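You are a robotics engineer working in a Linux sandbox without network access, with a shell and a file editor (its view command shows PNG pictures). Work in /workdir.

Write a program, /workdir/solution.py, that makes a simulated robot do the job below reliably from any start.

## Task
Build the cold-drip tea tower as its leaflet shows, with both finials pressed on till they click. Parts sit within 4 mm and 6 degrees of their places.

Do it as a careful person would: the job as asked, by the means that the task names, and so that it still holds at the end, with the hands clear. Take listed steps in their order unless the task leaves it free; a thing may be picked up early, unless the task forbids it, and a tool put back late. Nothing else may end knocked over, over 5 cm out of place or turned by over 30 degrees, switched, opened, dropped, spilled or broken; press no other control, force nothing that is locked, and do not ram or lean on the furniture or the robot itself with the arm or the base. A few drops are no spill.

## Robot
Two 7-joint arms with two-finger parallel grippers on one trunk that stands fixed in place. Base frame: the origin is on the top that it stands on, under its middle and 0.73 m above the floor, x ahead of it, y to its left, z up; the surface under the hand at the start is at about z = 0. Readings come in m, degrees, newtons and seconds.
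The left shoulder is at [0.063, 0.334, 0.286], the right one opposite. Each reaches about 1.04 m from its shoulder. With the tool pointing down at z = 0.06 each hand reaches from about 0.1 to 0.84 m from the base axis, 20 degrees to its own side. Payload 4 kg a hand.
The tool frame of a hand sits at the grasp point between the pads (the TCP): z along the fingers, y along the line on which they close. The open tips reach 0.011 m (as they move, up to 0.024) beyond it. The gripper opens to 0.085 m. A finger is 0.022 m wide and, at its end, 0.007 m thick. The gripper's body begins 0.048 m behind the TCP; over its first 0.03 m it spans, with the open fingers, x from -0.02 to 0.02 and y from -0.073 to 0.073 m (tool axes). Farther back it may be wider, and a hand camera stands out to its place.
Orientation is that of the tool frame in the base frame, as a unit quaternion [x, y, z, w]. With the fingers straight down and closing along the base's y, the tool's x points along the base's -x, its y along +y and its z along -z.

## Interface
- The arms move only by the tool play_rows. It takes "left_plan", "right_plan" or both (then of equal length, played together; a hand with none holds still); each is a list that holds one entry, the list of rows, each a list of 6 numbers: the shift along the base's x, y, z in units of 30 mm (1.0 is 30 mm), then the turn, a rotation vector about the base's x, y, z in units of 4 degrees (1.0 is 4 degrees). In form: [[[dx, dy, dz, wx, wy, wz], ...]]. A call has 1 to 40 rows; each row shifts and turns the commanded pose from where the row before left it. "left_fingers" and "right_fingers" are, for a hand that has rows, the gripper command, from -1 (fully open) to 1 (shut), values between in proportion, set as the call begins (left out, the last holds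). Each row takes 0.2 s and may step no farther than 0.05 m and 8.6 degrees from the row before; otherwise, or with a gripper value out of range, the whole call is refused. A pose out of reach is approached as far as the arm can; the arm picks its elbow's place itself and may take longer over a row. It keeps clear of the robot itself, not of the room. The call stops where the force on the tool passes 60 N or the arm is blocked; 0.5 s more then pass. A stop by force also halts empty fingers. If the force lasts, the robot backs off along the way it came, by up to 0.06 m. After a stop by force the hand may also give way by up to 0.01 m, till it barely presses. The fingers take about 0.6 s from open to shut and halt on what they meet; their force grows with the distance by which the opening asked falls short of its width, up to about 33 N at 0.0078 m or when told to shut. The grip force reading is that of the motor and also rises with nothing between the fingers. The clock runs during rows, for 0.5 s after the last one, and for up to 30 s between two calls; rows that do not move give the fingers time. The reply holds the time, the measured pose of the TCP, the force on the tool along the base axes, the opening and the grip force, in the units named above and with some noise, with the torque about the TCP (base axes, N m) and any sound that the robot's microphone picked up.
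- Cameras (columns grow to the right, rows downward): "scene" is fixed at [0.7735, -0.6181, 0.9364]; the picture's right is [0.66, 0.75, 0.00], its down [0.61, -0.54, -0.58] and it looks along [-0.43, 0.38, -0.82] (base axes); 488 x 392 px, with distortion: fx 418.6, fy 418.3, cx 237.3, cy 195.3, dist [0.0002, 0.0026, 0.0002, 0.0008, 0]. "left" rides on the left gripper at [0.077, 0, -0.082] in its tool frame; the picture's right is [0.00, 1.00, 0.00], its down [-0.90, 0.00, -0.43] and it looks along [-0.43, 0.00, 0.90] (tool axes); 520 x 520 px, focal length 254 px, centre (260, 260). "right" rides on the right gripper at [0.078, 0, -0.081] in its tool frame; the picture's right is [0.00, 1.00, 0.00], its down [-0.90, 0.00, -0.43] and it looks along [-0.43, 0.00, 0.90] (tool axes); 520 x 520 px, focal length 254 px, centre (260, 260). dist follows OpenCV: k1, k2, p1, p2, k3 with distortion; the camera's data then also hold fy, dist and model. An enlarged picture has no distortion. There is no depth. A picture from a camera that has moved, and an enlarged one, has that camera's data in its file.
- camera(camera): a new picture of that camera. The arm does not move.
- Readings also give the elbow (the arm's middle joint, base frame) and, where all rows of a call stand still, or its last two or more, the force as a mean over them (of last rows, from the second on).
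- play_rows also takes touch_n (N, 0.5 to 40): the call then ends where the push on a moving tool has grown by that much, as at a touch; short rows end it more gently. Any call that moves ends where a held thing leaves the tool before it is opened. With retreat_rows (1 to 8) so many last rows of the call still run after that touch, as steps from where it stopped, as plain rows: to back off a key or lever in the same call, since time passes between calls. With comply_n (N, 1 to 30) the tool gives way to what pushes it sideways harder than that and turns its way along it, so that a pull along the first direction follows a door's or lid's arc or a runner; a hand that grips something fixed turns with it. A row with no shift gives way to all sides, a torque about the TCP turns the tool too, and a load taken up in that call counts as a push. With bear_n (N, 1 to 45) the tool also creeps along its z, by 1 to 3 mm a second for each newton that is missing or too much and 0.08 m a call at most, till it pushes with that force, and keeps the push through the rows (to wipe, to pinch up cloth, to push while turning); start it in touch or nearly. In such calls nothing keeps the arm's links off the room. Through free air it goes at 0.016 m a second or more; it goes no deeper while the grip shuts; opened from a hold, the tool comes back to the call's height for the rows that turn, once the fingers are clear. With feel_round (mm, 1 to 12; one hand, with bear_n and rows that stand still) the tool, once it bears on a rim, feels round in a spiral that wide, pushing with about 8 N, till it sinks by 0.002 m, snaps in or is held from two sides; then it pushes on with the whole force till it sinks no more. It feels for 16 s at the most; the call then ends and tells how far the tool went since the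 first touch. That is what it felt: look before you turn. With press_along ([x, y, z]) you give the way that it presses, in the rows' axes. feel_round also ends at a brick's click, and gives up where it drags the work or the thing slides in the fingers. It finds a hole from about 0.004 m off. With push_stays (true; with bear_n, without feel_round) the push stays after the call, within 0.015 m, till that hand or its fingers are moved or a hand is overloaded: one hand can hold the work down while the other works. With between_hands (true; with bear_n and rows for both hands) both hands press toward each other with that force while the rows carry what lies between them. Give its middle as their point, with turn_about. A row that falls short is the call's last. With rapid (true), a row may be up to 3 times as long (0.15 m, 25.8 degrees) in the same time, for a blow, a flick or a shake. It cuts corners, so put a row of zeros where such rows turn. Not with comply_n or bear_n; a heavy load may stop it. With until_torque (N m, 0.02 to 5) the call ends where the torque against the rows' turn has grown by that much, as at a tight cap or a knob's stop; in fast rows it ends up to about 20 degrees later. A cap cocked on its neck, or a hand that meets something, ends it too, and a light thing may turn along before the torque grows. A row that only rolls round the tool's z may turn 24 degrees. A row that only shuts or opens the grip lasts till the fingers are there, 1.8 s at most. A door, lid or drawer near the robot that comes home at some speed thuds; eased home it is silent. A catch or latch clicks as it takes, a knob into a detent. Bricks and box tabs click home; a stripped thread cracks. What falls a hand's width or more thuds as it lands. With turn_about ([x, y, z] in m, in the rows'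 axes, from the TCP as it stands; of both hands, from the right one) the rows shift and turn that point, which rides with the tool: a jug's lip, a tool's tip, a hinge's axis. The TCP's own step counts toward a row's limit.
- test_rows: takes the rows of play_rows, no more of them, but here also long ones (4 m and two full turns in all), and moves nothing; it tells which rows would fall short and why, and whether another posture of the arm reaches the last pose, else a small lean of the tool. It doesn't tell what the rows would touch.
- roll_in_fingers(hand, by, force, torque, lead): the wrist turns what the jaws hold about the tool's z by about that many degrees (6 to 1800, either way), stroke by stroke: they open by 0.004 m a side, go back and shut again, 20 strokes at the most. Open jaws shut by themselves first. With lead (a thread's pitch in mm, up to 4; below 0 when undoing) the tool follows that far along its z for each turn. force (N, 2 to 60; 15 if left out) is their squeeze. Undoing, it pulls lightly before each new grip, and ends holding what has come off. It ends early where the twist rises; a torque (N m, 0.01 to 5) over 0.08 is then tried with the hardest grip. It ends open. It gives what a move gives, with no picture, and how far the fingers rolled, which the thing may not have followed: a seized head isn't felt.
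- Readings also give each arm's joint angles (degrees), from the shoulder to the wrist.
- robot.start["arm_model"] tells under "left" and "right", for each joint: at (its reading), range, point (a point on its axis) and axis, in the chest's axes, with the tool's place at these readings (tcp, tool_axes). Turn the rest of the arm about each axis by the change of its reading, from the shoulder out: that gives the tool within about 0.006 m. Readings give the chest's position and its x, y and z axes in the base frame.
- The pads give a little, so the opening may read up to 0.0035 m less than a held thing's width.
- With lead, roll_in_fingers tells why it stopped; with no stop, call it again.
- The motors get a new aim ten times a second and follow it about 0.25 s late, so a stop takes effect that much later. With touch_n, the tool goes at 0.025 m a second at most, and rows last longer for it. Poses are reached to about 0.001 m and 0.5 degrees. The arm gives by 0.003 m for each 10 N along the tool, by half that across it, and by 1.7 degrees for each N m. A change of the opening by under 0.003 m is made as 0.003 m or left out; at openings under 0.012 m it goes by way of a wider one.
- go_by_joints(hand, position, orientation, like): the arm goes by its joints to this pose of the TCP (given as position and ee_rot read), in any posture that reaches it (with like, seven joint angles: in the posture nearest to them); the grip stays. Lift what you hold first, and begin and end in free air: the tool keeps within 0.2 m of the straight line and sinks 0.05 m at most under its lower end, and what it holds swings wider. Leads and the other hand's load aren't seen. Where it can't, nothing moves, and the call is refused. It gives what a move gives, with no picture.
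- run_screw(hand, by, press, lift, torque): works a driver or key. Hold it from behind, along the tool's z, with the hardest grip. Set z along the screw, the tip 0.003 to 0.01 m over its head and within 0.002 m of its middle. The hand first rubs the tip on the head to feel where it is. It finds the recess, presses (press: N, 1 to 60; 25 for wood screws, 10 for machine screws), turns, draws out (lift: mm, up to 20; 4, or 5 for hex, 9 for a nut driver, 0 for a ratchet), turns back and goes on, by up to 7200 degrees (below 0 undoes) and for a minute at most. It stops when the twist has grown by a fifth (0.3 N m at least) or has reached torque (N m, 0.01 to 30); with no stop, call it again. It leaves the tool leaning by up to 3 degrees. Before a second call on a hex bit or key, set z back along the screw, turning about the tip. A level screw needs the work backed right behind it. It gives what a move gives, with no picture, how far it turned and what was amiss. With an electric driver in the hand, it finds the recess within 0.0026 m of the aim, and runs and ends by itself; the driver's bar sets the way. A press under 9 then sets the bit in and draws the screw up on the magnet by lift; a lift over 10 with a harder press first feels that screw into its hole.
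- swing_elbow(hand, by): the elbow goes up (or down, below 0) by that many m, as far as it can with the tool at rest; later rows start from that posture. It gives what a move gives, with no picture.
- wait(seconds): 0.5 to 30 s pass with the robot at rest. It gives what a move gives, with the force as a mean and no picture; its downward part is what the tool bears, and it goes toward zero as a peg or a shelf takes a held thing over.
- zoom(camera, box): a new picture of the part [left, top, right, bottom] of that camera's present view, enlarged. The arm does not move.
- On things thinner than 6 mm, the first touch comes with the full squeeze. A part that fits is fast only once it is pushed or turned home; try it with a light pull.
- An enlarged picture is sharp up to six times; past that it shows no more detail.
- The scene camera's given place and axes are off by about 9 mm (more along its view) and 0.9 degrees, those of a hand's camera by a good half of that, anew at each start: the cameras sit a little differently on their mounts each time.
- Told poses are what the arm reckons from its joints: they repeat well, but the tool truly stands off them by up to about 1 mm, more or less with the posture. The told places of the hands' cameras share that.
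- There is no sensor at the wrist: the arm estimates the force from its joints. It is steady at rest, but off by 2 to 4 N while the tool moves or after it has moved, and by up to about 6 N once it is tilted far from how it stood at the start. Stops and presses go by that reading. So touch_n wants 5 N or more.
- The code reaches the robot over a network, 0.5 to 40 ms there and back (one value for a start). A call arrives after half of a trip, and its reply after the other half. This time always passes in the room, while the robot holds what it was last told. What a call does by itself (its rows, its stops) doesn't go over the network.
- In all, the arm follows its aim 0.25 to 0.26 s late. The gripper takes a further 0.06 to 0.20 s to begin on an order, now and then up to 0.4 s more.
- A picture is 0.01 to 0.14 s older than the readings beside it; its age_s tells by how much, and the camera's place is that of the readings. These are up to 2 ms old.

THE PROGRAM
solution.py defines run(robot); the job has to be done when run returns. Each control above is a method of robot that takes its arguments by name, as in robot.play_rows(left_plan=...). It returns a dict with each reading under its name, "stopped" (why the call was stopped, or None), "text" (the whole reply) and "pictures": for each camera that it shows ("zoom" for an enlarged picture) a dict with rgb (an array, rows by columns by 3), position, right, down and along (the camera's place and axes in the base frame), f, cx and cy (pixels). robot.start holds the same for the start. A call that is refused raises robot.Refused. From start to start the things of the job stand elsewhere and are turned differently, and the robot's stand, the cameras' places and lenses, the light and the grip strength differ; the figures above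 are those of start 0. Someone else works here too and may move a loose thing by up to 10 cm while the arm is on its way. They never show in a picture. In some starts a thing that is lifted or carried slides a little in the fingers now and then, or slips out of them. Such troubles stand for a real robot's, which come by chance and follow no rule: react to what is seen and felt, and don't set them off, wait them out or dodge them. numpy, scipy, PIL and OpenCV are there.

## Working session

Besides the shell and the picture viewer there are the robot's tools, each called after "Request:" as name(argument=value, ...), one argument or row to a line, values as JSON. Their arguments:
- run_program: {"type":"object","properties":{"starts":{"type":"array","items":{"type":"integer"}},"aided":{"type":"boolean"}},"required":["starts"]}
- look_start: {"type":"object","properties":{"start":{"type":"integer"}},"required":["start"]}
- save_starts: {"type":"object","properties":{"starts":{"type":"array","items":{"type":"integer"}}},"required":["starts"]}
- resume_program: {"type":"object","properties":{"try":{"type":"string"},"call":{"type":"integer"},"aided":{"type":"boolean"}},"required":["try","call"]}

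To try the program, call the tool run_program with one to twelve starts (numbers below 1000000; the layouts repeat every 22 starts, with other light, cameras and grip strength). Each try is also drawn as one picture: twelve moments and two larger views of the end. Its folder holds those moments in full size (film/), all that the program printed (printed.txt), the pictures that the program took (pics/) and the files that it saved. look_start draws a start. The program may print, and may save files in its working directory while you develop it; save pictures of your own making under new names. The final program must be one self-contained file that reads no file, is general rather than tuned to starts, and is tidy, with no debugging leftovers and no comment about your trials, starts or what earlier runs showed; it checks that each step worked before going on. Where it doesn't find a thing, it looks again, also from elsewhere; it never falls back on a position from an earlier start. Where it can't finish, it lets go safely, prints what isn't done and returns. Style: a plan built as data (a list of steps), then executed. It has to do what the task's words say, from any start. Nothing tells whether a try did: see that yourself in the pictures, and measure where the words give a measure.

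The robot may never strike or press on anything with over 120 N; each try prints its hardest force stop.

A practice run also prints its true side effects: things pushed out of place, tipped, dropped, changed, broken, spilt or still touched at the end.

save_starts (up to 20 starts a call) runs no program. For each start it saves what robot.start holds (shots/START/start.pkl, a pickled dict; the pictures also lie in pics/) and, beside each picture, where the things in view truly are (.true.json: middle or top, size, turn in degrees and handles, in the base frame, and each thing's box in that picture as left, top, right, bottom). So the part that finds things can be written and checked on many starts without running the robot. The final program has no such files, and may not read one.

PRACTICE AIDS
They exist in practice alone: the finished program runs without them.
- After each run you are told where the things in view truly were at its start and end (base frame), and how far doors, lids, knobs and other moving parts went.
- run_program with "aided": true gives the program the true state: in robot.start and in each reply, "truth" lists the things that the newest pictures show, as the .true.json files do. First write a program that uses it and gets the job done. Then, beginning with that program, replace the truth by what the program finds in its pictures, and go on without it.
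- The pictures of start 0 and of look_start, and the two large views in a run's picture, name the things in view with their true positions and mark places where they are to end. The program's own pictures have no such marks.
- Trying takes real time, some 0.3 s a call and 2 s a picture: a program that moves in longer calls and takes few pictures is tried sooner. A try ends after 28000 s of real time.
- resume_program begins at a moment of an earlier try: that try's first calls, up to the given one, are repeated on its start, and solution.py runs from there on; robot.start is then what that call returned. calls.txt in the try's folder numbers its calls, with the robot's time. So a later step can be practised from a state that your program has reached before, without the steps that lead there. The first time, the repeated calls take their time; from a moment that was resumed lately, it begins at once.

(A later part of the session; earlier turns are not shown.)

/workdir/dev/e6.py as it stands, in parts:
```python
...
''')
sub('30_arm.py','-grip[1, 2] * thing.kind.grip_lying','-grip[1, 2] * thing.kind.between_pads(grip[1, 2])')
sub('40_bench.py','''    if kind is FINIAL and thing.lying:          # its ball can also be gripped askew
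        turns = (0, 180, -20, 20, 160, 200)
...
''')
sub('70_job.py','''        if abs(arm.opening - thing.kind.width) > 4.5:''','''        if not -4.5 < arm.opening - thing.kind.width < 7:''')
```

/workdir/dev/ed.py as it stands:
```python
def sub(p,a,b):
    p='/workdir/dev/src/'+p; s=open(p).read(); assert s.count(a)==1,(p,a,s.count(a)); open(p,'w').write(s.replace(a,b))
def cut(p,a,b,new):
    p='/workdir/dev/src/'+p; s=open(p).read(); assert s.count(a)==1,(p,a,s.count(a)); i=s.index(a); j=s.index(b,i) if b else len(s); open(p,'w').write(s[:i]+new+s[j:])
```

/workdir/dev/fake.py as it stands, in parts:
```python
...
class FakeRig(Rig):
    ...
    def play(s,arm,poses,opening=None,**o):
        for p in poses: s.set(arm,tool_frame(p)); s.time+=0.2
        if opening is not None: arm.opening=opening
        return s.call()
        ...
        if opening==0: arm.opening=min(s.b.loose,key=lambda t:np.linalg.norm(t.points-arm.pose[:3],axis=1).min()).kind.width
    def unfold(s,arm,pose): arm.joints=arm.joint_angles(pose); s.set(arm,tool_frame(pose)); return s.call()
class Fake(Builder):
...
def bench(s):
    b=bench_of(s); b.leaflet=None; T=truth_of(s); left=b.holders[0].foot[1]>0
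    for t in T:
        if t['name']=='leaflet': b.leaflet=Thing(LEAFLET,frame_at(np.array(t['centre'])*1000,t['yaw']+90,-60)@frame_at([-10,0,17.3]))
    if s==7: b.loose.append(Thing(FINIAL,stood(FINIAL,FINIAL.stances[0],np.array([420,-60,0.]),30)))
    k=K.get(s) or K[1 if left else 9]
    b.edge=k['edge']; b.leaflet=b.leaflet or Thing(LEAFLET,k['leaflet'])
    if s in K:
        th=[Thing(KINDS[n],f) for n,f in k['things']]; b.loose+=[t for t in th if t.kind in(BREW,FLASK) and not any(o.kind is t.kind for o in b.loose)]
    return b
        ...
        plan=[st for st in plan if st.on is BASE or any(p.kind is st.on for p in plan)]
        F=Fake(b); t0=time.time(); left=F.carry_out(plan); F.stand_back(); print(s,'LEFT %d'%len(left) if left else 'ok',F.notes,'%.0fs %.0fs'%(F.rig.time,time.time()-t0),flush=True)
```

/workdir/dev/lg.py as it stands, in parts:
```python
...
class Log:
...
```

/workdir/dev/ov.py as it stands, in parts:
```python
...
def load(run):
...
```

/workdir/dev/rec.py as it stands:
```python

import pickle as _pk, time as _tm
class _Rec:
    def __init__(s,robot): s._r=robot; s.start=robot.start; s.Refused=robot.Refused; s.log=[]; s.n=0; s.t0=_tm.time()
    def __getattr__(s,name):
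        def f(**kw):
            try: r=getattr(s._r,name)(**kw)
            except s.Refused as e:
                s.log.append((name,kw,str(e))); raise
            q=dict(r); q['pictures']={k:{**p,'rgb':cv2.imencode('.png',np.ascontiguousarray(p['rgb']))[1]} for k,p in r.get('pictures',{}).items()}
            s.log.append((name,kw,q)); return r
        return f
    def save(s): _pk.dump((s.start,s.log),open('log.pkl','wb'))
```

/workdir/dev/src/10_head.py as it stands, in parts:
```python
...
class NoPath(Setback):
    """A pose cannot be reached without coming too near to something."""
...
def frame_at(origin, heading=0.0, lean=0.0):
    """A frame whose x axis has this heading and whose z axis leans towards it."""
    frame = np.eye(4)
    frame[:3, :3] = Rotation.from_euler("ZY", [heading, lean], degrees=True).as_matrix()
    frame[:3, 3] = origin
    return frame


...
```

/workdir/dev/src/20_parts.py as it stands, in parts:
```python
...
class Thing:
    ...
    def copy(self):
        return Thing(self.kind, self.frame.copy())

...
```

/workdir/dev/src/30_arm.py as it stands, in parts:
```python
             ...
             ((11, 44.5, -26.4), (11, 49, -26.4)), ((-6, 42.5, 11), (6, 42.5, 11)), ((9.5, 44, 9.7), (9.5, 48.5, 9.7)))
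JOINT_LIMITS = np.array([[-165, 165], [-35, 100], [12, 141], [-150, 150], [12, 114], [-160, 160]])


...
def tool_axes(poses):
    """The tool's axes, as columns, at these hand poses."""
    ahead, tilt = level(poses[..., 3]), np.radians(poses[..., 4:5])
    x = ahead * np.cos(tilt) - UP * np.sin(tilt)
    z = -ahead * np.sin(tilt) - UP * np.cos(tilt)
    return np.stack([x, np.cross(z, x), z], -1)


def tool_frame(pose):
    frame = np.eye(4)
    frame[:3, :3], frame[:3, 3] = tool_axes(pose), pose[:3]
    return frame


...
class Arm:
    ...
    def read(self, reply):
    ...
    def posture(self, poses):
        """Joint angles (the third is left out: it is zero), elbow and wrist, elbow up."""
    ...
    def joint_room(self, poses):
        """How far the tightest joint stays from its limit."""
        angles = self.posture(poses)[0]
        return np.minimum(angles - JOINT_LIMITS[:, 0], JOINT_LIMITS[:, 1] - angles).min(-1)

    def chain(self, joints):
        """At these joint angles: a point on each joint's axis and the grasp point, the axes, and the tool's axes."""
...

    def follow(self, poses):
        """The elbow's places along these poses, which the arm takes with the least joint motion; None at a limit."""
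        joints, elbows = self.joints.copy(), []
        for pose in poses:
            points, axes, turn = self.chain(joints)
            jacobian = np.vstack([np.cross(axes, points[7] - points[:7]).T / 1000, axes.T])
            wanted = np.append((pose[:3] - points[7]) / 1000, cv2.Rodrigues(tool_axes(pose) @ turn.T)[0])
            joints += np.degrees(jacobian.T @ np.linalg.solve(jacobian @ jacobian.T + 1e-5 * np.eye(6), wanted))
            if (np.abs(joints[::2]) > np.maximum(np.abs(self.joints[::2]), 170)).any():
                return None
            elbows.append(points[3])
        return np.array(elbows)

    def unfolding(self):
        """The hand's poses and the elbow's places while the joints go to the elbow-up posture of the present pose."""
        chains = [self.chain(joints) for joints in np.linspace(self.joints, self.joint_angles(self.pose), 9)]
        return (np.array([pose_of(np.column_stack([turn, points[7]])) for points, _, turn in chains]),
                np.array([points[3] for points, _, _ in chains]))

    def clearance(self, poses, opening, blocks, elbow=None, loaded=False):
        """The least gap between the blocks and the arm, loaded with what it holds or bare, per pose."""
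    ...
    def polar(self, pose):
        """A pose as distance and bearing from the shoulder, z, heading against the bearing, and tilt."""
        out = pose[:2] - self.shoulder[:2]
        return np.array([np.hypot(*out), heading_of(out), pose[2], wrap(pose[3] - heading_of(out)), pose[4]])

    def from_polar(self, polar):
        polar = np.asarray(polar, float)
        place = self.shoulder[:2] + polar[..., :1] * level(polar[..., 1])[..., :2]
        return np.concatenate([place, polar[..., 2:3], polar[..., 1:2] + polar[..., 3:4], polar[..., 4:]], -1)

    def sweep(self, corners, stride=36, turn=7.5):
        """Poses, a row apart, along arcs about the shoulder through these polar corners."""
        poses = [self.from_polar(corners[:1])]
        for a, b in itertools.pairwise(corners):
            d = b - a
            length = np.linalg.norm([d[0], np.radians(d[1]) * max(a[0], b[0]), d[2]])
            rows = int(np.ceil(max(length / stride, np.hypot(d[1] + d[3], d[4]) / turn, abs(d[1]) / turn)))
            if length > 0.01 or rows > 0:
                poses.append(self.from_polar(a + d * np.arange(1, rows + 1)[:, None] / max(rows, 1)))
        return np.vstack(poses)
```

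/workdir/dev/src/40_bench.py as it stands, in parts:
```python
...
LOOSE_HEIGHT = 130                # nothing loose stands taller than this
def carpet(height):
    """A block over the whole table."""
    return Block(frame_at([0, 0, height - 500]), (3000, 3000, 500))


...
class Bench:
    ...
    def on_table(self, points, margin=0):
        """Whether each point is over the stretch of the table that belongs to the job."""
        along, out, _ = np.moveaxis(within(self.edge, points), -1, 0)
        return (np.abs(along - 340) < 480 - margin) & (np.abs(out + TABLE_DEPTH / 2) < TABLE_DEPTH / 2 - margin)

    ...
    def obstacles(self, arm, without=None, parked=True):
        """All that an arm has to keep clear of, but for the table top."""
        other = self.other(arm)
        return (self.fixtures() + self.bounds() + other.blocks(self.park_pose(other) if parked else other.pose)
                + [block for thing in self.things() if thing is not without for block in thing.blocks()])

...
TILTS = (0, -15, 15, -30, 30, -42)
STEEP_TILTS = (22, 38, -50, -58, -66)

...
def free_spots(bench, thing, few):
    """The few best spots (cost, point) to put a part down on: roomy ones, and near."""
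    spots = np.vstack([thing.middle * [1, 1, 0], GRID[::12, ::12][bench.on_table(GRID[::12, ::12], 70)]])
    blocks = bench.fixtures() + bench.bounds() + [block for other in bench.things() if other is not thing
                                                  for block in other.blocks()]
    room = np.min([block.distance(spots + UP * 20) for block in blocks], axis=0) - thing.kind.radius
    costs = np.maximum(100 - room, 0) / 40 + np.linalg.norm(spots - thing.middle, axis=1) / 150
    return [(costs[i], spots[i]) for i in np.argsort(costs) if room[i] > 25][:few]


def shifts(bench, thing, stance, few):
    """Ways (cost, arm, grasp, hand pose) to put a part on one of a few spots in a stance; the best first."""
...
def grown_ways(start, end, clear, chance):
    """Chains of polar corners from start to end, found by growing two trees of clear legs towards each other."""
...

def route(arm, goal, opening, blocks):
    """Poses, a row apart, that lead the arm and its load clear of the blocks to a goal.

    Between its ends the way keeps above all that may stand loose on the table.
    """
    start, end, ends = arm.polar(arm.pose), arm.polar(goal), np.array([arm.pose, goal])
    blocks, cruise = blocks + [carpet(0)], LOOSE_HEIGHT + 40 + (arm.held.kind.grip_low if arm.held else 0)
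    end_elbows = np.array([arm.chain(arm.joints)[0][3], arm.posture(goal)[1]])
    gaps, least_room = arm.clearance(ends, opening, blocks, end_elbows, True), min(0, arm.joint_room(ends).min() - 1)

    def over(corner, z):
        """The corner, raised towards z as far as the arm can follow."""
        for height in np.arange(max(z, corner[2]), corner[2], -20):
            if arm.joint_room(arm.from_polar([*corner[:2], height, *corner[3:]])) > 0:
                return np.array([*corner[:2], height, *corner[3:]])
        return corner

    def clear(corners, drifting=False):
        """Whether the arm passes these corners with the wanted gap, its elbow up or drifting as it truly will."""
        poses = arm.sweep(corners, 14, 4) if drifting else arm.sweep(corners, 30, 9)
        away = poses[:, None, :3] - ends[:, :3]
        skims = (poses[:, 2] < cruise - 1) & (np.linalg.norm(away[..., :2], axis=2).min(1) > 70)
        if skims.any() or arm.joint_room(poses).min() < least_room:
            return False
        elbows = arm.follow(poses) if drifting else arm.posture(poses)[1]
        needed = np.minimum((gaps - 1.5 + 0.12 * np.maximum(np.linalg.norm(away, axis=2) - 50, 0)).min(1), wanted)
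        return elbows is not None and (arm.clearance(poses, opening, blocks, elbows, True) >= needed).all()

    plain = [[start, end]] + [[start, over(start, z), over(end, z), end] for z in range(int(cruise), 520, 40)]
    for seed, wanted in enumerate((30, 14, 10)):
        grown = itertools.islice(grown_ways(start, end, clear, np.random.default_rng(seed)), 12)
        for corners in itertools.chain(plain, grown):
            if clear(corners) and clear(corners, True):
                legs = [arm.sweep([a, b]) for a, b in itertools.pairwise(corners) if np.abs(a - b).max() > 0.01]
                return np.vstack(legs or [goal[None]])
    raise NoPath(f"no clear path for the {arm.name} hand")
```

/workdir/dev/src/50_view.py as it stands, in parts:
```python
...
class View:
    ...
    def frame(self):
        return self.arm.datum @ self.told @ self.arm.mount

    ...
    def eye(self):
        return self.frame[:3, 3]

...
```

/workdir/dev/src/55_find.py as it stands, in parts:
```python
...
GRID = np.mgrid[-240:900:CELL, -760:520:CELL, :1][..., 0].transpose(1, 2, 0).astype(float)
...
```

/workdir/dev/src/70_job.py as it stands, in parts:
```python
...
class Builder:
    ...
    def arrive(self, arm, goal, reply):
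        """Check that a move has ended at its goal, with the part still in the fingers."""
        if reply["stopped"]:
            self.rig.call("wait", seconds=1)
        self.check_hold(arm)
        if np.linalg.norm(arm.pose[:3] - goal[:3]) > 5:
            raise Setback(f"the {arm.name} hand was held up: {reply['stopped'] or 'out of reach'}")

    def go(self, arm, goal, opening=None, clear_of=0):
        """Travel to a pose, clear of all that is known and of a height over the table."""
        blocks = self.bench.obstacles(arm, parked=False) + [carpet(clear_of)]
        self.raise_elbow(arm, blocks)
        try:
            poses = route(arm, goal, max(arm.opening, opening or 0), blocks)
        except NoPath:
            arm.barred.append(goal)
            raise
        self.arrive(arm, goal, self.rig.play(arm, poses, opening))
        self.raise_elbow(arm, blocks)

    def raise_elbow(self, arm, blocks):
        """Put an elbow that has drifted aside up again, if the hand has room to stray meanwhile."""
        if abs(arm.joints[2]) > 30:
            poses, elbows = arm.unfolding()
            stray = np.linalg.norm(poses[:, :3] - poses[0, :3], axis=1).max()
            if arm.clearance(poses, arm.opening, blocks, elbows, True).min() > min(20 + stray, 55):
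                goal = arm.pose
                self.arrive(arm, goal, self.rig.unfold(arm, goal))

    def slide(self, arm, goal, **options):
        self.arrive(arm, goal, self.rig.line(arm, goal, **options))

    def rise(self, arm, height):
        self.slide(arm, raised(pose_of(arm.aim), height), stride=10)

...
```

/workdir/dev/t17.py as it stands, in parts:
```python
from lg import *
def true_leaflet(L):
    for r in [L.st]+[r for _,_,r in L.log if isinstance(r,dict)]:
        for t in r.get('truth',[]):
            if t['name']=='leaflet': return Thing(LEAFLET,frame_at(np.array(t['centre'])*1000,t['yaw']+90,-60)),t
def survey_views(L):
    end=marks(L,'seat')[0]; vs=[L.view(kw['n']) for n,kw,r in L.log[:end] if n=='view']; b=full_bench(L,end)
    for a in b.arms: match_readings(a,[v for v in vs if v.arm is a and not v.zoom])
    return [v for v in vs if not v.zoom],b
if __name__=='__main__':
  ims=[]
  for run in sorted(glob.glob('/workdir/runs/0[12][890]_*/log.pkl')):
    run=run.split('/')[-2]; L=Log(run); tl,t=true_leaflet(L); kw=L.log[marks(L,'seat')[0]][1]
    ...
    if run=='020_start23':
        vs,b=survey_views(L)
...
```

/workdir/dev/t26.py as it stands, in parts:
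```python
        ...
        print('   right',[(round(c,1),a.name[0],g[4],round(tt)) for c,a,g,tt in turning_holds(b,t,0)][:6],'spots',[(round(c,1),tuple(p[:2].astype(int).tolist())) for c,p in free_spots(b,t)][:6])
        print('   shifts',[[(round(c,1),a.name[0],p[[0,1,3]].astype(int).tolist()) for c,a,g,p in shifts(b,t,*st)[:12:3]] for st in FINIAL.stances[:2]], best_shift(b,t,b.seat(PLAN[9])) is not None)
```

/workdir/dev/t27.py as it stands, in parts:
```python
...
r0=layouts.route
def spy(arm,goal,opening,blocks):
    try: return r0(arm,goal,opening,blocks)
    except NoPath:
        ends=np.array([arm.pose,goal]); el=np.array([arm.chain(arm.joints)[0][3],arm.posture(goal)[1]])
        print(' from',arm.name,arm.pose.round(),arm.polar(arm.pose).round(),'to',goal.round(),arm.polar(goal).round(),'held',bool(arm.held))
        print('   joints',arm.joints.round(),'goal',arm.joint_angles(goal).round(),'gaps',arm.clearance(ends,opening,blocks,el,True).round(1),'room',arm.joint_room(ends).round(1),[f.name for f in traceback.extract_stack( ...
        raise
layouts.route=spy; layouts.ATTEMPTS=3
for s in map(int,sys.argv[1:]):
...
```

```bash
cd /workdir/dev; cat > e7.py <<'EOF'
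from ed import *
sub('40_bench.py','STEEP_TILTS = (22, 38, -50, -58, -66)','STEEP_TILTS = (22, 38, 44, -50, -58)')
sub('40_bench.py','''    spots = np.vstack([thing.middle * [1, 1, 0], GRID[::12, ::12][bench.on_table(GRID[::12, ::12], 70)]])
''','''    cells = GRID[::10, ::10]
    spots = np.vstack([thing.middle * [1, 1, 0], cells[bench.on_table(cells, 70) & (cells[..., 0] > 60)]])
''')
EOF
python e7.py; sed -i 's/\[420,-60,0.\]/[400,30,0.]/' fake.py
export OMP_NUM_THREADS=1 OPENBLAS_NUM_THREADS=1; (timeout 570 python fake.py $(seq 22 2 90) > o1.txt 2>&1 &  timeout 570 python fake.py $(seq 23 2 90) > o2.txt 2>&1; wait; cat o1.txt o2.txt | uniq | sed "s/panel 6: seat the//; s/'fin://g; s/'//g" | cut -c1-150)
```

```text
22 ok [l44>-41, l44>-41] 299s 14s
24 ok [r43>-41, l29>30, l43>-41] 313s 16s
26 ok [r44>-41, r14>15, r44>-41] 288s 15s
28 ok [l44>-41, r0>0, r29>-55] 307s 16s
panel 8: seat the drip needle: no clear path for the right hand
30 LEFT 1 [l43>-41, r0>0, r44>-41] 312s 27s
32 ok [r38>-47, r43>-41] 289s 12s
34 ok [r43>-41, l-14>-15, l44>-41] 311s 20s
36 ok [r44>-41, l29>-55] 279s 12s
 finial (second): the finial cannot be reached
38 LEFT 5 [r44>-41] 192s 5s
40 ok [r44>-41, r14>15, r44>-41] 315s 15s
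42 ok [r21>-63, r0>0, r44>-41] 304s 19s
44 ok [l44>-41, l0>0, r44>-41] 310s 18s
 finial (first): no clear path for the right hand
46 ok [r14>15, r-49>35, l14>15, l43>-41] 342s 28s
48 ok [r-42>43, r14>15, l43>-41] 281s 17s
50 ok [r29>-55, r21>-63] 311s 16s
 finial (first): no clear path for the right hand
52 ok [r14>15, r38>-47, r14>15, r44>-41] 330s 29s
54 ok [r29>-55, r-42>43] 299s 17s
56 ok [r38>-47, l21>-63] 291s 16s
58 ok [r14>15, r44>-41, l14>15, r44>-41] 310s 19s
60 ok [l38>-47, l14>15, r44>-41] 305s 13s
62 ok [l44>-41, r0>0, r43>-41] 315s 14s
64 ok [r21>-63, r15>15, r44>-41] 319s 16s
66 ok [l43>-41, l0>0, r-42>43] 318s 16s
68 ok [r-49>35, r15>15, r37>-47] 318s 15s
70 ok [l44>-41, r0>0, r43>-41] 292s 14s
72 ok [r0>0, r44>-41, r-14>-15, r44>-41] 340s 23s
74 ok [r14>15, r44>-41, r14>15, r43>-41] 348s 26s
76 ok [r38>-47, l44>-41] 297s 11s
78 ok [r37>-47, l22>22, r44>-41] 312s 18s
80 ok [r44>-41, l14>15, r44>-41] 309s 16s
82 ok [r44>-41, r44>44, r44>-41] 304s 13s
84 ok [l15>15, r44>-41, r14>15, r43>-41] 345s 24s
23 ok [l43>-41, r0>0, r44>-41] 328s 19s
 finial (first): no clear path for the left hand
panel 7: seat the water glass: no clear path for the left hand
25 ok [l-42>43, l14>15, r43>-41] 329s 19s
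27 ok [r38>-47, r0>0, r44>-41] 332s 25s
29 ok [r38>-47, r29>-55] 280s 10s
31 ok [l44>-41, r14>15, r43>-41] 311s 13s
33 ok [l44>-41, l43>-41] 320s 12s
35 ok [r43>-41, l44>-41] 294s 9s
37 ok [r38>-47, r-42>43] 298s 11s
39 ok [r0>0, r-42>43, l29>-55] 331s 25s
41 ok [r44>-41, r29>30, r44>-41] 330s 21s
43 ok [r0>0, r37>-47, l29>30, r44>-41] 342s 24s
 finial (first): no clear path for the left hand
45 ok [r22>22, l43>-41, l14>15, l44>-41] 340s 22s
47 ok [r14>15, l-42>43, l14>15, r44>-41] 338s 20s
49 ok [l38>-47, r0>0, r38>-47] 303s 18s
51 ok [r44>-41, r43>-41] 287s 10s
53 ok [r14>15, l44>-41, r14>15, r44>-41] 334s 17s
55 ok [r44>-41, r44>-41] 295s 12s
 finial (first): no clear path for the right hand
57 ok [r38>-47, r-14>-15, r43>-41] 303s 15s
59 ok [r-41>43, l29>-55] 297s 12s
 finial (first): no clear path for the left hand
61 LEFT 7 [l38>-47] 193s 24s
63 ok [l0>0, r37>-47, l43>44, r44>-41] 366s 21s
 finial (first): no clear path for the left hand
65 LEFT 7 [l37>-47] 209s 20s
67 ok [l0>0, l-49>35, r0>0, l44>-41] 341s 20s
69 ok [l43>-41, r15>15, l-41>43] 329s 16s
 finial (second): no clear path for the right hand
71 LEFT 5 [r0>0, r38>-47, r38>38, r38>38, r38>38, r38>38, r38>38, r38>38] 233s 54s
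73 ok [r44>-41, r-41>43] 282s 10s
75 ok [l44>-41, r37>-47] 300s 12s
77 ok [r38>-47, r14>15, r44>-41] 313s 16s
79 ok [r29>-55, l22>22, r43>-41] 320s 18s
81 ok [r44>-41, r37>-47] 298s 12s
83 ok [r-49>35, r37>-47] 302s 12s
85 ok [r37>-47, r38>-47] 316s 11s
```

```bash
cd /workdir/dev; sed -i 's/layouts.ATTEMPTS=3/layouts.ATTEMPTS=4/' t27.py; (python t27.py 30 61 25 > o1.txt & python t27.py 65 71 > o2.txt; wait; cat o1.txt o2.txt | cut -c1-220);  python t26.py 38 | sed 's/np.float64//g' | grep -A1 'holds \[\]\|==' | cut -c1-300
```

```text
 from right [368.  91. 369. 162.  30.] [522.  54. 369. 108.  30.] to [ 429. -238.  430.   14.    0.] [380.  14. 430.   0.   0.] held False
   joints [ 39.  39. -66.  68.  63. 105.  69.] goal [14.  9.  0. 74. -0. 97. -0.] gaps [45.2 60. ] room [29. 17.] ['use', 'park', 'go']
panel 8: seat the drip needle: no clear path for the right hand
 from right [368.  91. 369. 162.  30.] [522.  54. 369. 108.  30.] to [ 429. -238.  430.   14.    0.] [380.  14. 430.   0.   0.] held False
   joints [ 39.  39. -66.  68.  63. 105.  69.] goal [14.  9.  0. 74. -0. 97. -0.] gaps [45.2 60. ] room [29. 17.] ['recover', 'park', 'go']
panel 8: seat the drip needle: no clear path for the right hand
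 from right [368.  91. 369. 162.  30.] [522.  54. 369. 108.  30.] to [ 429. -238.  430.   14.    0.] [380.  14. 430.   0.   0.] held False
   joints [ 39.  39. -66.  68.  63. 105.  69.] goal [14.  9.  0. 74. -0. 97. -0.] gaps [45.2 60. ] room [29. 17.] ['recover', 'park', 'go']
panel 8: seat the drip needle: no clear path for the right hand
 from right [368.  91. 369. 162.  30.] [522.  54. 369. 108.  30.] to [ 429. -238.  430.   14.    0.] [380.  14. 430.   0.   0.] held False
   joints [ 39.  39. -66.  68.  63. 105.  69.] goal [14.  9.  0. 74. -0. 97. -0.] gaps [45.2 60. ] room [29. 17.] ['recover', 'park', 'go']
panel 8: seat the drip needle: no clear path for the right hand
30 1 ['fin:l43>-41', 'fin:r0>0', 'fin:r44>-41']
 from left [  96. -160.   78.  180.  -47.] [491. -86.  78. -94. -47.] to [  80. -160.  160.  -30.    0.] [490. -88. 160.  58.   0.] held False
   joints [-103.  -60. -147.   82.  -61.   92.  156.] goal [ 88.  33.   0.  90.   0.  57. -58.] gaps [31.3  9.9] room [17.6 45.1] ['pick', 'overlook', 'go']
panel 6: seat the finial (first): no clear path for the left hand
 from left [  96. -160.  138.  180.  -47.] [491. -86. 138. -94. -47.] to [221. 674. 430.  65.   0.] [380.  65. 430.   0.   0.] held False
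   joints [-102.  -54. -145.   81.  -59.   96.  152.] goal [-65.   9.   0.  74.   0.  97.  -0.] gaps [-5.8 60. ] room [22.2 17. ] ['recover', 'park', 'go']
panel 6: seat the finial (first): no clear path for the left hand
 from left [  96. -160.  198.  180.  -47.] [491. -86. 198. -94. -47.] to [221. 674. 430.  65.   0.] [380.  65. 430.   0.   0.] held False
   joints [-102.  -49. -144.   79.  -57.  101.  147.] goal [-65.   9.   0.  74.   0.  97.  -0.] gaps [-17.5  60. ] room [27.2 17. ] ['recover', 'park', 'go']
panel 6: seat the finial (first): no clear path for the left hand
 from left [  96. -160.  198.  180.  -47.] [491. -86. 198. -94. -47.] to [221. 674. 430.  65.   0.] [380.  65. 430.   0.   0.] held False
   joints [-102.  -49. -144.   79.  -57.  101.  147.] goal [-65.   9.   0.  74.   0.  97.  -0.] gaps [-17.5  60. ] room [27.2 17. ] ['recover', 'park', 'go']
panel 6: seat the finial (first): no clear path for the left hand
61 7 ['fin:l38>-47']
 from left [ 369. -124.   77.    9.  -42.] [549. -56.  77.  65. -42.] to [ 400. -105.   89.   90.   43.] [552. -52.  89. 142.  43.] held True
   joints [ 48. 111.  54. -95. -14. 146. -97.] goal [ 33.  41.   0. 114. -94.  35. -37.] gaps [50.4 60. ] room [27.8 22.8] ['put_down', 'put_down', 'go']
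panel 6: seat the finial (first): no clear path for the left hand
 from left [417. 460. 430.  20.   0.] [380.  20. 430.   0.   0.] to [  18. -156.  160. -143.  -15.] [488. -95. 160. -48. -15.] held False
   joints [ -0.  67. -25. -74. -69. 204. -97.] goal [ 87.  28.   0. 102. -18.  44.  68.] gaps [60.  32.1] room [17.  31.5] ['pick', 'overlook', 'go']
panel 7: seat the water glass: no clear path for the left hand
25 0 ['fin:l-42>43', 'fin:l14>15', 'fin:r43>-41']
 from left [ 136. -120.   78.  180.  -47.] [ 456.  -80.   78. -100.  -47.] to [ 121. -122.  160.  -60.   15.] [457. -82. 160.  22.  15.] held False
   joints [-112.  -57. -154.   86.  -53.   88.  159.] goal [ 79.  38.   0.  82.  -5.  74. -17.] gaps [31.3  7.8] room [13.3 39.9] ['pick', 'overlook', 'go']
panel 6: seat the finial (first): no clear path for the left hand
 from left [ 136. -120.  138.  180.  -47.] [ 456.  -80.  138. -100.  -47.] to [221. 674. 430.  65.   0.] [380.  65. 430.   0.   0.] held False
   joints [-111.  -51. -153.   85.  -51.   93.  155.] goal [-65.   9.   0.  74.   0.  97.  -0.] gaps [-9.6 60. ] room [17.7 17. ] ['recover', 'park', 'go']
panel 6: seat the finial (first): no clear path for the left hand
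 from left [ 136. -120.  198.  180.  -47.] [ 456.  -80.  198. -100.  -47.] to [221. 674. 430.  65.   0.] [380.  65. 430.   0.   0.] held False
   joints [-111.  -46. -152.   82.  -49.   98.  150.] goal [-65.   9.   0.  74.   0.  97.  -0.] gaps [-22.8  60. ] room [22.4 17. ] ['recover', 'park', 'go']
panel 6: seat the finial (first): no clear path for the left hand
 from left [ 136. -120.  198.  180.  -47.] [ 456.  -80.  198. -100.  -47.] to [221. 674. 430.  65.   0.] [380.  65. 430.   0.   0.] held False
   joints [-111.  -46. -152.   82.  -49.   98.  150.] goal [-65.   9.   0.  74.   0.  97.  -0.] gaps [-22.8  60. ] room [22.4 17. ] ['recover', 'park', 'go']
panel 6: seat the finial (first): no clear path for the left hand
65 7 ['fin:l37>-47']
 from right [161. 239.  78. 227.  38.] [578.  80.  78. 147.  38.] to [ 84. 153.  77. 300.  38.] [ 484.   87.   77. -147.   38.] held True
   joints [128.  53.  53. 111. 103. -11.  22.] goal [  69.   37.    0.  127. -108.   30.  -26.] gaps [-60.5  32.7] room [14.7 14. ] ['put_down', 'put_down', 'go']
panel 6: seat the finial (second): no clear path for the right hand
 from right [ 429. -238.  430.   14.    0.] [380.  14. 430.   0.   0.] to [161. 239.  78. 227.  38.] [578.  80.  78. 147.  38.] held True
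   joints [  61.   46.  121.   75.  133. -123. -126.] goal [ 94.  42.   0. 110.  90.  27.  50.] gaps [60.  13.9] room [17.  14.7] ['put_down', 'put_down', 'go']
panel 6: seat the finial (second): no clear path for the right hand
 from right [ 429. -238.  430.   14.    0.] [380.  14. 430.   0.   0.] to [161. 239.  78. 227.  38.] [578.  80.  78. 147.  38.] held True
   joints [  61.   46.  121.   75.  133. -123. -126.] goal [ 94.  42.   0. 110.  90.  27.  50.] gaps [60.  13.9] room [17.  14.7] ['put_down', 'put_down', 'go']
panel 6: seat the finial (second): no clear path for the right hand
 from right [ 429. -238.  430.   14.    0.] [380.  14. 430.   0.   0.] to [161. 239.  78. 227.  38.] [578.  80.  78. 147.  38.] held True
   joints [  61.   46.  121.   75.  133. -123. -126.] goal [ 94.  42.   0. 110.  90.  27.  50.] gaps [60.  13.9] room [17.  14.7] ['put_down', 'put_down', 'go']
panel 6: seat the finial (second): no clear path for the right hand
71 5 ['fin:r0>0', 'fin:r38>-47', 'fin:r38>38', 'fin:r38>38', 'fin:r38>38', 'fin:r38>38']
== 38 base [ 265. -288.    0.] -141 edge [280. 280.] -45 [('wat', array([ 149., -204.])), ('lid', array([464.,  -1.])), ('dri', array([ 574., -225.]))]
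 finial [170.   1.  11.] 66 holds [((2.0), 'r', 0, (15.0)), ((2.0), 'l', -180, (15.0)), ((2.1), 'r', 0, (22.0)), ((2.1), 'l', -180, (22.0)), ((2.2), 'r', 0, (30.0)), ((2.3), 'r', 20, (15.0)), ((2.3), 'l', -160, (15.0)), ((2.3), 'r', -20, (15.0))]Traceback (most recent call last):
  File "/workdir/dev/t26.py", line 16, in <module>
    print('   right',[(round(c,1),a.name[0],g[4],round(tt)) for c,a,g,tt in turning_holds(b,t,0)][:6],'spots',[(round(c,1),tuple(p[:2].astype(int).tolist())) for c,p in free_spots(b,t)][:6])
                                                                                                                                                                         ~~~~~~~~~~^^^^^
TypeError: free_spots() missing 1 required positional argument: 'few'
```

```bash
cd /workdir; grep -l swing_elbow runs/*/calls.txt; grep -h swing_elbow runs/*/calls.txt | head; grep -l swing dev/*.py; cd dev; cat > t31.py <<'EOF'
from held import *
rows=[]
for run in sorted(glob.glob('/workdir/runs/021*/log.pkl')):
    run=run.split('/')[-2]; L=Log(run); prev=None
    for i,(n,kw,r) in enumerate(L.log):
        if not isinstance(r,dict) or 'left_position' not in r: continue
        if n=='play_rows' and prev is not None and 'touch_n' not in kw and not r['stopped']:
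            h='left' if 'left_plan' in kw else 'right'; A=L.arms[h]; A.read(prev); R=np.array(kw[h+'_plan'][0])
            if len(R)>8:
                j=A.joints.copy(); f=A.frame.copy(); j0=j.copy()
                for row in R:
                  for _ in range(3):
                    f=frame_at(row[:3]*10)@f; f[:3,:3]=Rotation.from_rotvec(row[3:]*4/3,degrees=True).as_matrix()@f[:3,:3]
                    P,ax,turn=A.chain(j); J=np.vstack([np.cross(ax,P[7]-P[:7]).T/1000,ax.T]); w=np.append((f[:3,3]-P[7])/1000,cv2.Rodrigues(f[:3,:3]@turn.T)[0]); j=j+np.degrees(J.T@np.linalg.solve(J@J.T+1e-5*np.eye(6),w))
                A.read(r); rows.append((j0[2],j[2],A.joints[2],np.linalg.norm(A.chain(j)[0][3]-A.chain(A.joints)[0][3])))
        if n=='go_by_joints': rows.append((999,r['time']-prev['time'],0,0))
        prev=r
rows=np.array(rows); g=rows[rows[:,0]==999]; print('unfolds',len(g),np.percentile(g[:,1],[10,50,90])); rows=rows[rows[:,0]!=999]
print(len(rows),'elbow err pct',np.percentile(rows[:,3],[50,90,99,100]).round(),'|q3|',np.percentile(abs(rows[:,2]),[50,90,99,100]).round()); print(rows[np.argsort(-rows[:,3])[:8]].round())
EOF
python t31.py
```

```text
runs/014_start3/calls.txt
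10 28.1 s swing_elbow
13 32.6 s swing_elbow
27 47.0 s swing_elbow
34 52.3 s swing_elbow
39 64.8 s swing_elbow
43 72.7 s swing_elbow
46 77.5 s swing_elbow
53 88.4 s swing_elbow
59 95.0 s swing_elbow
63 98.3 s swing_elbow
dev/e1.pyTraceback (most recent call last):
  File "/workdir/dev/t31.py", line 16, in <module>
    if n=='go_by_joints': rows.append((999,r['time']-prev['time'],0,0))
                                                     ~~~~^^^^^^^^
TypeError: 'NoneType' object is not subscriptable
```

```bash
cd /workdir/dev; sed -i "s/if n=='go_by_joints':/if n=='go_by_joints' and prev:/" t31.py; python t31.py; python - <<'EOF'
import pickle,numpy as np
st,log=pickle.load(open('/workdir/runs/014_start3/log.pkl','rb')); prev=None
for n,kw,r in log:
    if isinstance(r,dict) and 'left_position' in r:
        if n=='swing_elbow':
            h=kw['hand']; print(kw,np.round(prev[h+'_joint angles']),'->',np.round(r[h+'_joint angles']),round(r['time']-prev['time'],1),r['text'].split('\n')[0][:140])
        prev=r
EOF
```

```text
unfolds 89 [2.2 2.7 7.6]
432 elbow err pct [ 2.  5. 22. 51.] |q3| [17. 42. 70. 82.]
[[ 12.  11.  27.  51.]
 [ -1. -17. -33.  34.]
 [ -2. -18. -31.  26.]
 [  4. -43. -50.  23.]
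 [  5.  -4. -18.  22.]
 [ -2.   9.  22.  22.]
 [ 10. -46. -56.  21.]
 [ -2.  43.  30.  20.]]
{'hand': 'left', 'by': 0.3} [ -5. -21. -44. 102. -14.  94.  29.] -> [ 26. -14. -28. 102.  -6.  91.  13.] 1.9 time: 28.1
{'hand': 'left', 'by': 0.3} [ 44.  18. -42.  83.  -1.  77.  61.] -> [ 58.  15. -22.  83.  -8.  77.  68.] 1.4 time: 32.6
{'hand': 'left', 'by': 0.3} [ 38.  48. -25.  72.  -5.  51.  68.] -> [ 41.  48. -20.  72. -10.  52.  71.] 1.0 time: 47.0
{'hand': 'left', 'by': 0.3} [103.  41.  32.  88.  -4.  37. -44.] -> [100.  40.  27.  88.   2.  37. -49.] 1.0 time: 52.3
{'hand': 'left', 'by': 0.3} [  2. -20.  54.  87.  17. 104. -26.] -> [-20. -12.  45.  87.   9. 102. -14.] 1.6 time: 64.8
{'hand': 'right', 'by': 0.3} [ 61. -11. -36. 100. -10. 103. -15.] -> [ 61. -10. -36. 100. -10. 103. -15.] 0.8 time: 72.7
{'hand': 'right', 'by': 0.3} [ 24. -18.  14. 107.   2. 105.  -8.] -> [ 24. -18.  13. 106.   2. 105.  -8.] 0.8 time: 77.5
{'hand': 'right', 'by': 0.3} [  7. -16.  28. 103.   7.  91. -12.] -> [  4. -16.  26. 103.   7.  91. -11.] 1.9 time: 88.4
{'hand': 'right', 'by': 0.3} [-31.  23. -21. 120.  -8.  59. -32.] -> [-31.  23. -21. 120.  -8.  59. -33.] 0.8 time: 95.0
{'hand': 'right', 'by': 0.3} [-28. -13. -23. 128.  -6.  64.  10.] -> [-29. -13. -24. 128.  -6.  64.  10.] 0.9 time: 98.3
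{'hand': 'right', 'by': 0.3} [ -8.  27. -36. 119.  28.  66.   6.] -> [ -4.  25. -31. 119.  26.  65.   9.] 1.0 time: 102.9
{'hand': 'right', 'by': 0.3} [-59.  21. -63. 129.  27.  45.  91.] -> [-38.  12. -34. 129.  11.  41. 109.] 1.8 time: 107.3
```

```bash
cd /workdir/dev; cat > e8.py <<'EOF'
from ed import *
cut('30_arm.py','    def follow(self, poses):','    def unfolding','''    def follow(self, poses):
        """The elbow's places along these poses, taken with the least joint motion, till the posture turns odd."""
        joints, elbows = self.joints.copy(), []
        low, high = np.minimum(DRIFT_LIMITS[0], joints - 3), np.maximum(DRIFT_LIMITS[1], joints + 3)
        for pose in poses:
            points, axes, turn = self.chain(joints)
            jacobian = np.vstack([np.cross(axes, points[7] - points[:7]).T / 1000, axes.T])
            wanted = np.append((pose[:3] - points[7]) / 1000, cv2.Rodrigues(tool_axes(pose) @ turn.T)[0])
            joints += np.degrees(jacobian.T @ np.linalg.solve(jacobian @ jacobian.T + 1e-5 * np.eye(6), wanted))
            if elbows and ((joints < low) | (joints > high)).any():
                break
            elbows.append(points[3])
        return np.array(elbows)

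''')
sub('30_arm.py','''JOINT_LIMITS = np.array([[-165, 165], [-35, 100], [12, 141], [-150, 150], [12, 114], [-160, 160]])
''','''# The ranges of the joints: with the elbow up, the third joint being zero, and with the elbow drifting aside.
JOINT_LIMITS = np.array([[-165, 165], [-35, 100], [12, 141], [-150, 150], [12, 114], [-160, 160]])
DRIFT_LIMITS = ((-170, -60, -65, 8, -170, 8, -170), (170, 115, 65, 144, 170, 116, 170))
''')
cut('40_bench.py','def route(',None,'''def route(arm, goal, opening, blocks):
    """Poses, a row apart, that lead the arm and its load clear of the blocks to a goal; None if there are none.

    Between its ends the way keeps above all that may stand loose on the table.
    Where the elbow would drift too far, it ends early, in a place with room to put the elbow up.
    """
    start, end, ends = arm.polar(arm.pose), arm.polar(goal), np.array([arm.pose, goal])
    blocks, cruise = blocks + [carpet(0)], LOOSE_HEIGHT + 40 + (arm.held.kind.grip_low if arm.held else 0)
    end_elbows = np.array([arm.chain(arm.joints)[0][3], arm.posture(goal)[1]])
    end_gaps = arm.clearance(ends, opening, blocks, end_elbows, True)
    least_room = min(0, arm.joint_room(ends).min() - 1)

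    def over(corner, z):
        """The corner, raised towards z as far as the arm can follow."""
        for height in np.arange(max(z, corner[2]), corner[2], -20):
            if arm.joint_room(arm.from_polar([*corner[:2], height, *corner[3:]])) > 0:
                return np.array([*corner[:2], height, *corner[3:]])
        return corner

    def needed(poses):
        """The gap that is asked for at each pose: near the ends no more than they have."""
        away = np.linalg.norm(poses[:, None, :3] - ends[:, :3], axis=2)
        return np.minimum((end_gaps - 1.5 + 0.12 * np.maximum(away - 50, 0)).min(1), wanted)

    def clear(corners):
        poses = arm.sweep(corners)
        between = np.linalg.norm(poses[:, None, :2] - ends[:, :2], axis=2).min(1) > 70
        return ((poses[between, 2] > cruise - 1).all() and arm.joint_room(poses).min() >= least_room
                and (arm.clearance(poses, opening, blocks, None, True) >= needed(poses)).all())

    def followed(corners):
        """The rows through these corners, with a pause at each, and how many of them the arm should go."""
        rows = arm.sweep(corners)
        fine = np.vstack([np.linspace(a, b, 3, endpoint=False) for a, b in itertools.pairwise(rows)] + [rows[-1:]])
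        elbows = arm.follow(fine)
        gaps = arm.clearance(fine[:len(elbows)], opening, blocks, elbows, True)
        passed = np.logical_and.accumulate(gaps >= needed(fine[:len(elbows)]))
        stops = [i + 1 for i in range(3, len(rows)) if 3 * i < passed.sum() and gaps[3 * i] > 57]
        return rows, len(rows) if passed.sum() == len(fine) else max(stops, default=0)

    plain = [[start, end]] + [[start, over(start, z), over(end, z), end] for z in range(int(cruise), 520, 40)]
    for seed, wanted in enumerate((30, 14, 10)):
        grown, parts = grown_ways(start, end, clear, np.random.default_rng(seed)), []
        for rows, count in map(followed, itertools.islice(filter(clear, itertools.chain(plain, grown)), 14)):
            if count == len(rows):
                return rows
            parts += [(len(rows) - count, rows[:count])] * (count > 0)
        if parts:
            return min(parts, key=lambda part: part[0])[1]
    return None
''')
cut('30_arm.py','    def sweep(',None,'''    def sweep(self, corners):
        """Poses, a row apart, along arcs about the shoulder through these polar corners, with a pause at each."""
        legs = []
        for a, b in itertools.pairwise(corners):
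            d = b - a
            length = np.linalg.norm([d[0], np.radians(d[1]) * max(a[0], b[0]), d[2]])
            rows = max(length / 36, np.hypot(d[1] + d[3], d[4]) / 7.5, abs(d[1]) / 7.5)
            legs += [np.linspace(a, b, int(np.ceil(rows)) + 1)] * bool(rows > 0.001)
        return self.from_polar(np.vstack(legs or corners))
''')
cut('70_job.py','    def go(self','    def slide','''    def go(self, arm, goal, opening=None, clear_of=0):
        """Travel to a pose, in stages if need be, clear of all that is known and of a height over the table."""
        blocks = self.bench.obstacles(arm, parked=False) + [carpet(clear_of)]
        self.raise_elbow(arm, blocks, 30)
        for _ in range(4):
            poses = route(arm, goal, max(arm.opening, opening or 0), blocks)
            if poses is None:
                break
            self.arrive(arm, poses[-1], self.rig.play(arm, poses, opening))
            there = np.allclose(tool_frame(poses[-1]), tool_frame(goal), atol=0.01)
            self.raise_elbow(arm, blocks, 30 if there else 5)
            if there:
                return
        arm.barred.append(goal)
        raise NoPath(f"no clear path for the {arm.name} hand")

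    def raise_elbow(self, arm, blocks, drift):
        """Put an elbow that has drifted aside by this much up again, if the hand has room to stray meanwhile."""
        if abs(arm.joints[2]) > drift:
            poses, elbows = arm.unfolding()
            stray = np.linalg.norm(poses[:, :3] - poses[0, :3], axis=1).max()
            if arm.clearance(poses, arm.opening, blocks, elbows, True).min() > min(20 + stray, 50):
                goal = arm.pose
                self.arrive(arm, goal, self.rig.unfold(arm, goal))

''')
EOF
python e8.py; python - <<'EOF'
s=open('t27.py').read()
s=s.replace("    try: return r0(arm,goal,opening,blocks)\n    except NoPath:","    P=r0(arm,goal,opening,blocks)\n    if P is not None: return P\n    else:").replace("        raise\n","")
open('t27.py','w').write(s)
s=open('t26.py').read().replace("free_spots(b,t)","free_spots(b,t,30)").replace("shifts(b,t,*st)","shifts(b,t,st,30)"); open('t26.py','w').write(s)
s=open('fake.py').read().replace("    def unfold(s,arm,pose): ","    def unfold(s,arm,pose): s.n=getattr(s,'n',0)+1; ").replace("'%.0fs %.0fs'%(F.rig.time,","'u%d %.0fs %.0fs'%(F.rig.n,F.rig.time,"); open('fake.py','w').write(s)
EOF
cat > fk.sh <<'EOF'
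#!/bin/bash
# fk.sh from to
export OMP_NUM_THREADS=1 OPENBLAS_NUM_THREADS=1; cd /workdir/dev
timeout ${T:-570} python fake.py $(seq $1 2 $2) > o1.txt 2>&1 &  timeout ${T:-570} python fake.py $(seq $(($1+1)) 2 $2) > o2.txt 2>&1; wait
cat o1.txt o2.txt | uniq | sed "s/panel 6: seat the//; s/'fin://g; s/'//g" | cut -c1-150 | awk '/^[0-9]+ ok/{n++; if(p)print; p=0; next}{print; p=($0 !~ /^[0-9]+ LEFT/)}END{print n" ok"}'
EOF
chmod +x fk.sh; (python t27.py 30 61 25 > o1.txt & python t27.py 65 71 > o2.txt; wait; cat o1.txt o2.txt | cut -c1-220);  python t26.py 38 | sed 's/np.float64//g' | grep -A1 'holds \[\]' | cut -c1-300
```

```text
30 0 ['fin:l43>-41', 'fin:r0>0', 'fin:r44>-41']
61 0 ['fin:l38>-47', 'fin:r14>15', 'fin:r43>-41']
 from left [ 322. -332.  243.   45.   15.] [712. -68. 243. 113.  15.] to [ 335. -344.  217.   45.   15.] [728. -68. 217. 113.  15.] held True
   joints [  62.   64.   -0.   12.  -14.   99. -110.] goal [  62.   72.    0.    0.  -15.  103. -111.] gaps [60. 35.] room [  0.5 -12. ] ['line_up', 'overlook', 'go']
25 0 ['fin:l-42>43', 'fin:l14>15', 'fin:r43>-41']
65 0 ['fin:l37>-47', 'fin:l14>15', 'fin:r44>-41']
 from right [ 84. 153.  67. -60.  38.] [ 484.   87.   67. -147.   38.] to [ 94. 168. 104. 210. -50.] [500.  86. 104. 124. -50.] held False
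   joints [  54.   41.  -20.  127. -121.   19.   -9.] goal [ 69.  66.   0.  52. -29. 102. 146.] gaps [25.1  7.2] room [13.8 11.5] ['pick', 'overlook', 'go']
panel 6: seat the finial (second): no clear path for the right hand
71 0 ['fin:r0>0', 'fin:r38>-47', 'fin:r38>38', 'fin:r-42>43']
 finial [ 62. -51.  11.] -115 holds []
   right [] spots [((1.2), (120, 120)), ((1.2), (120, -80)), ((1.3), (80, -120)), ((1.5), (120, 160)), ((1.5), (80, -80)), ((1.5), (160, 120))]
```

```bash
cd /workdir; ls dev dev/src; wc -l dev/src/*; cat dev/fk.sh dev/mk.sh
```

```text
dev:
R.pkl
a.png
b.png
ba.py
cal.py
cal0.pkl
cal2.py
cal3.py
cal4.py
cal5.py
cal6.py
cal_cache.py
dims.py
e1.py
e2.py
e3.py
e4.py
e5.py
e6.py
e7.py
e8.py
ed.py
elev.py
fake.py
fin.pkl
fin_set.py
fits.py
fk.sh
held.py
hough.py
kin0.py
lay.pkl
layouts.py
lg.py
lib0.py
lib1.py
m2.py
mk.sh
mont.py
mont0.png
mont1.png
mounts.pkl
np1.pkl
np2.pkl
o1.txt
o2.txt
ortho.py
ortho2.py
ov.py
plan.py
rec.py
src
survey_tail.py
t1.py
t10.py
t11.py
t12.py
t13.py
t14.py
t15.py
t16.py
t17.py
t18.py
t19.py
t2.py
t20.py
t21.py
t22.py
t23.py
t24.py
t25.py
t26.py
t27.py
t28.py
t29.py
t3.py
t30.py
t31.py
t4.py
t5.py
t6.py
t7.py
t8.py
t9.py
tail.py
tile.py
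tr.py
truth.txt

dev/src:
10_head.py
20_parts.py
30_arm.py
40_bench.py
50_view.py
55_find.py
60_rig.py
70_job.py
  140 dev/src/10_head.py
  172 dev/src/20_parts.py
  236 dev/src/30_arm.py
  340 dev/src/40_bench.py
  307 dev/src/50_view.py
  141 dev/src/55_find.py
   73 dev/src/60_rig.py
  456 dev/src/70_job.py
 1865 total
#!/bin/bash
# fk.sh from to
export OMP_NUM_THREADS=1 OPENBLAS_NUM_THREADS=1; cd /workdir/dev
timeout ${T:-570} python fake.py $(seq $1 2 $2) > o1.txt 2>&1 &  timeout ${T:-570} python fake.py $(seq $(($1+1)) 2 $2) > o2.txt 2>&1; wait
cat o1.txt o2.txt | uniq | sed "s/panel 6: seat the//; s/'fin://g; s/'//g" | cut -c1-150 | awk '/^[0-9]+ ok/{n++; if(p)print; p=0; next}{print; p=($0 !~ /^[0-9]+ LEFT/)}END{print n" ok"}'
#!/bin/bash
cd /workdir; cat dev/src/[1-7]*.py > solution.py; [ "$1" = final ] || cat dev/rec.py dev/tail.py >> solution.py; python -c "import ast;ast.parse(open('solution.py').read())"; wc -l solution.py
```

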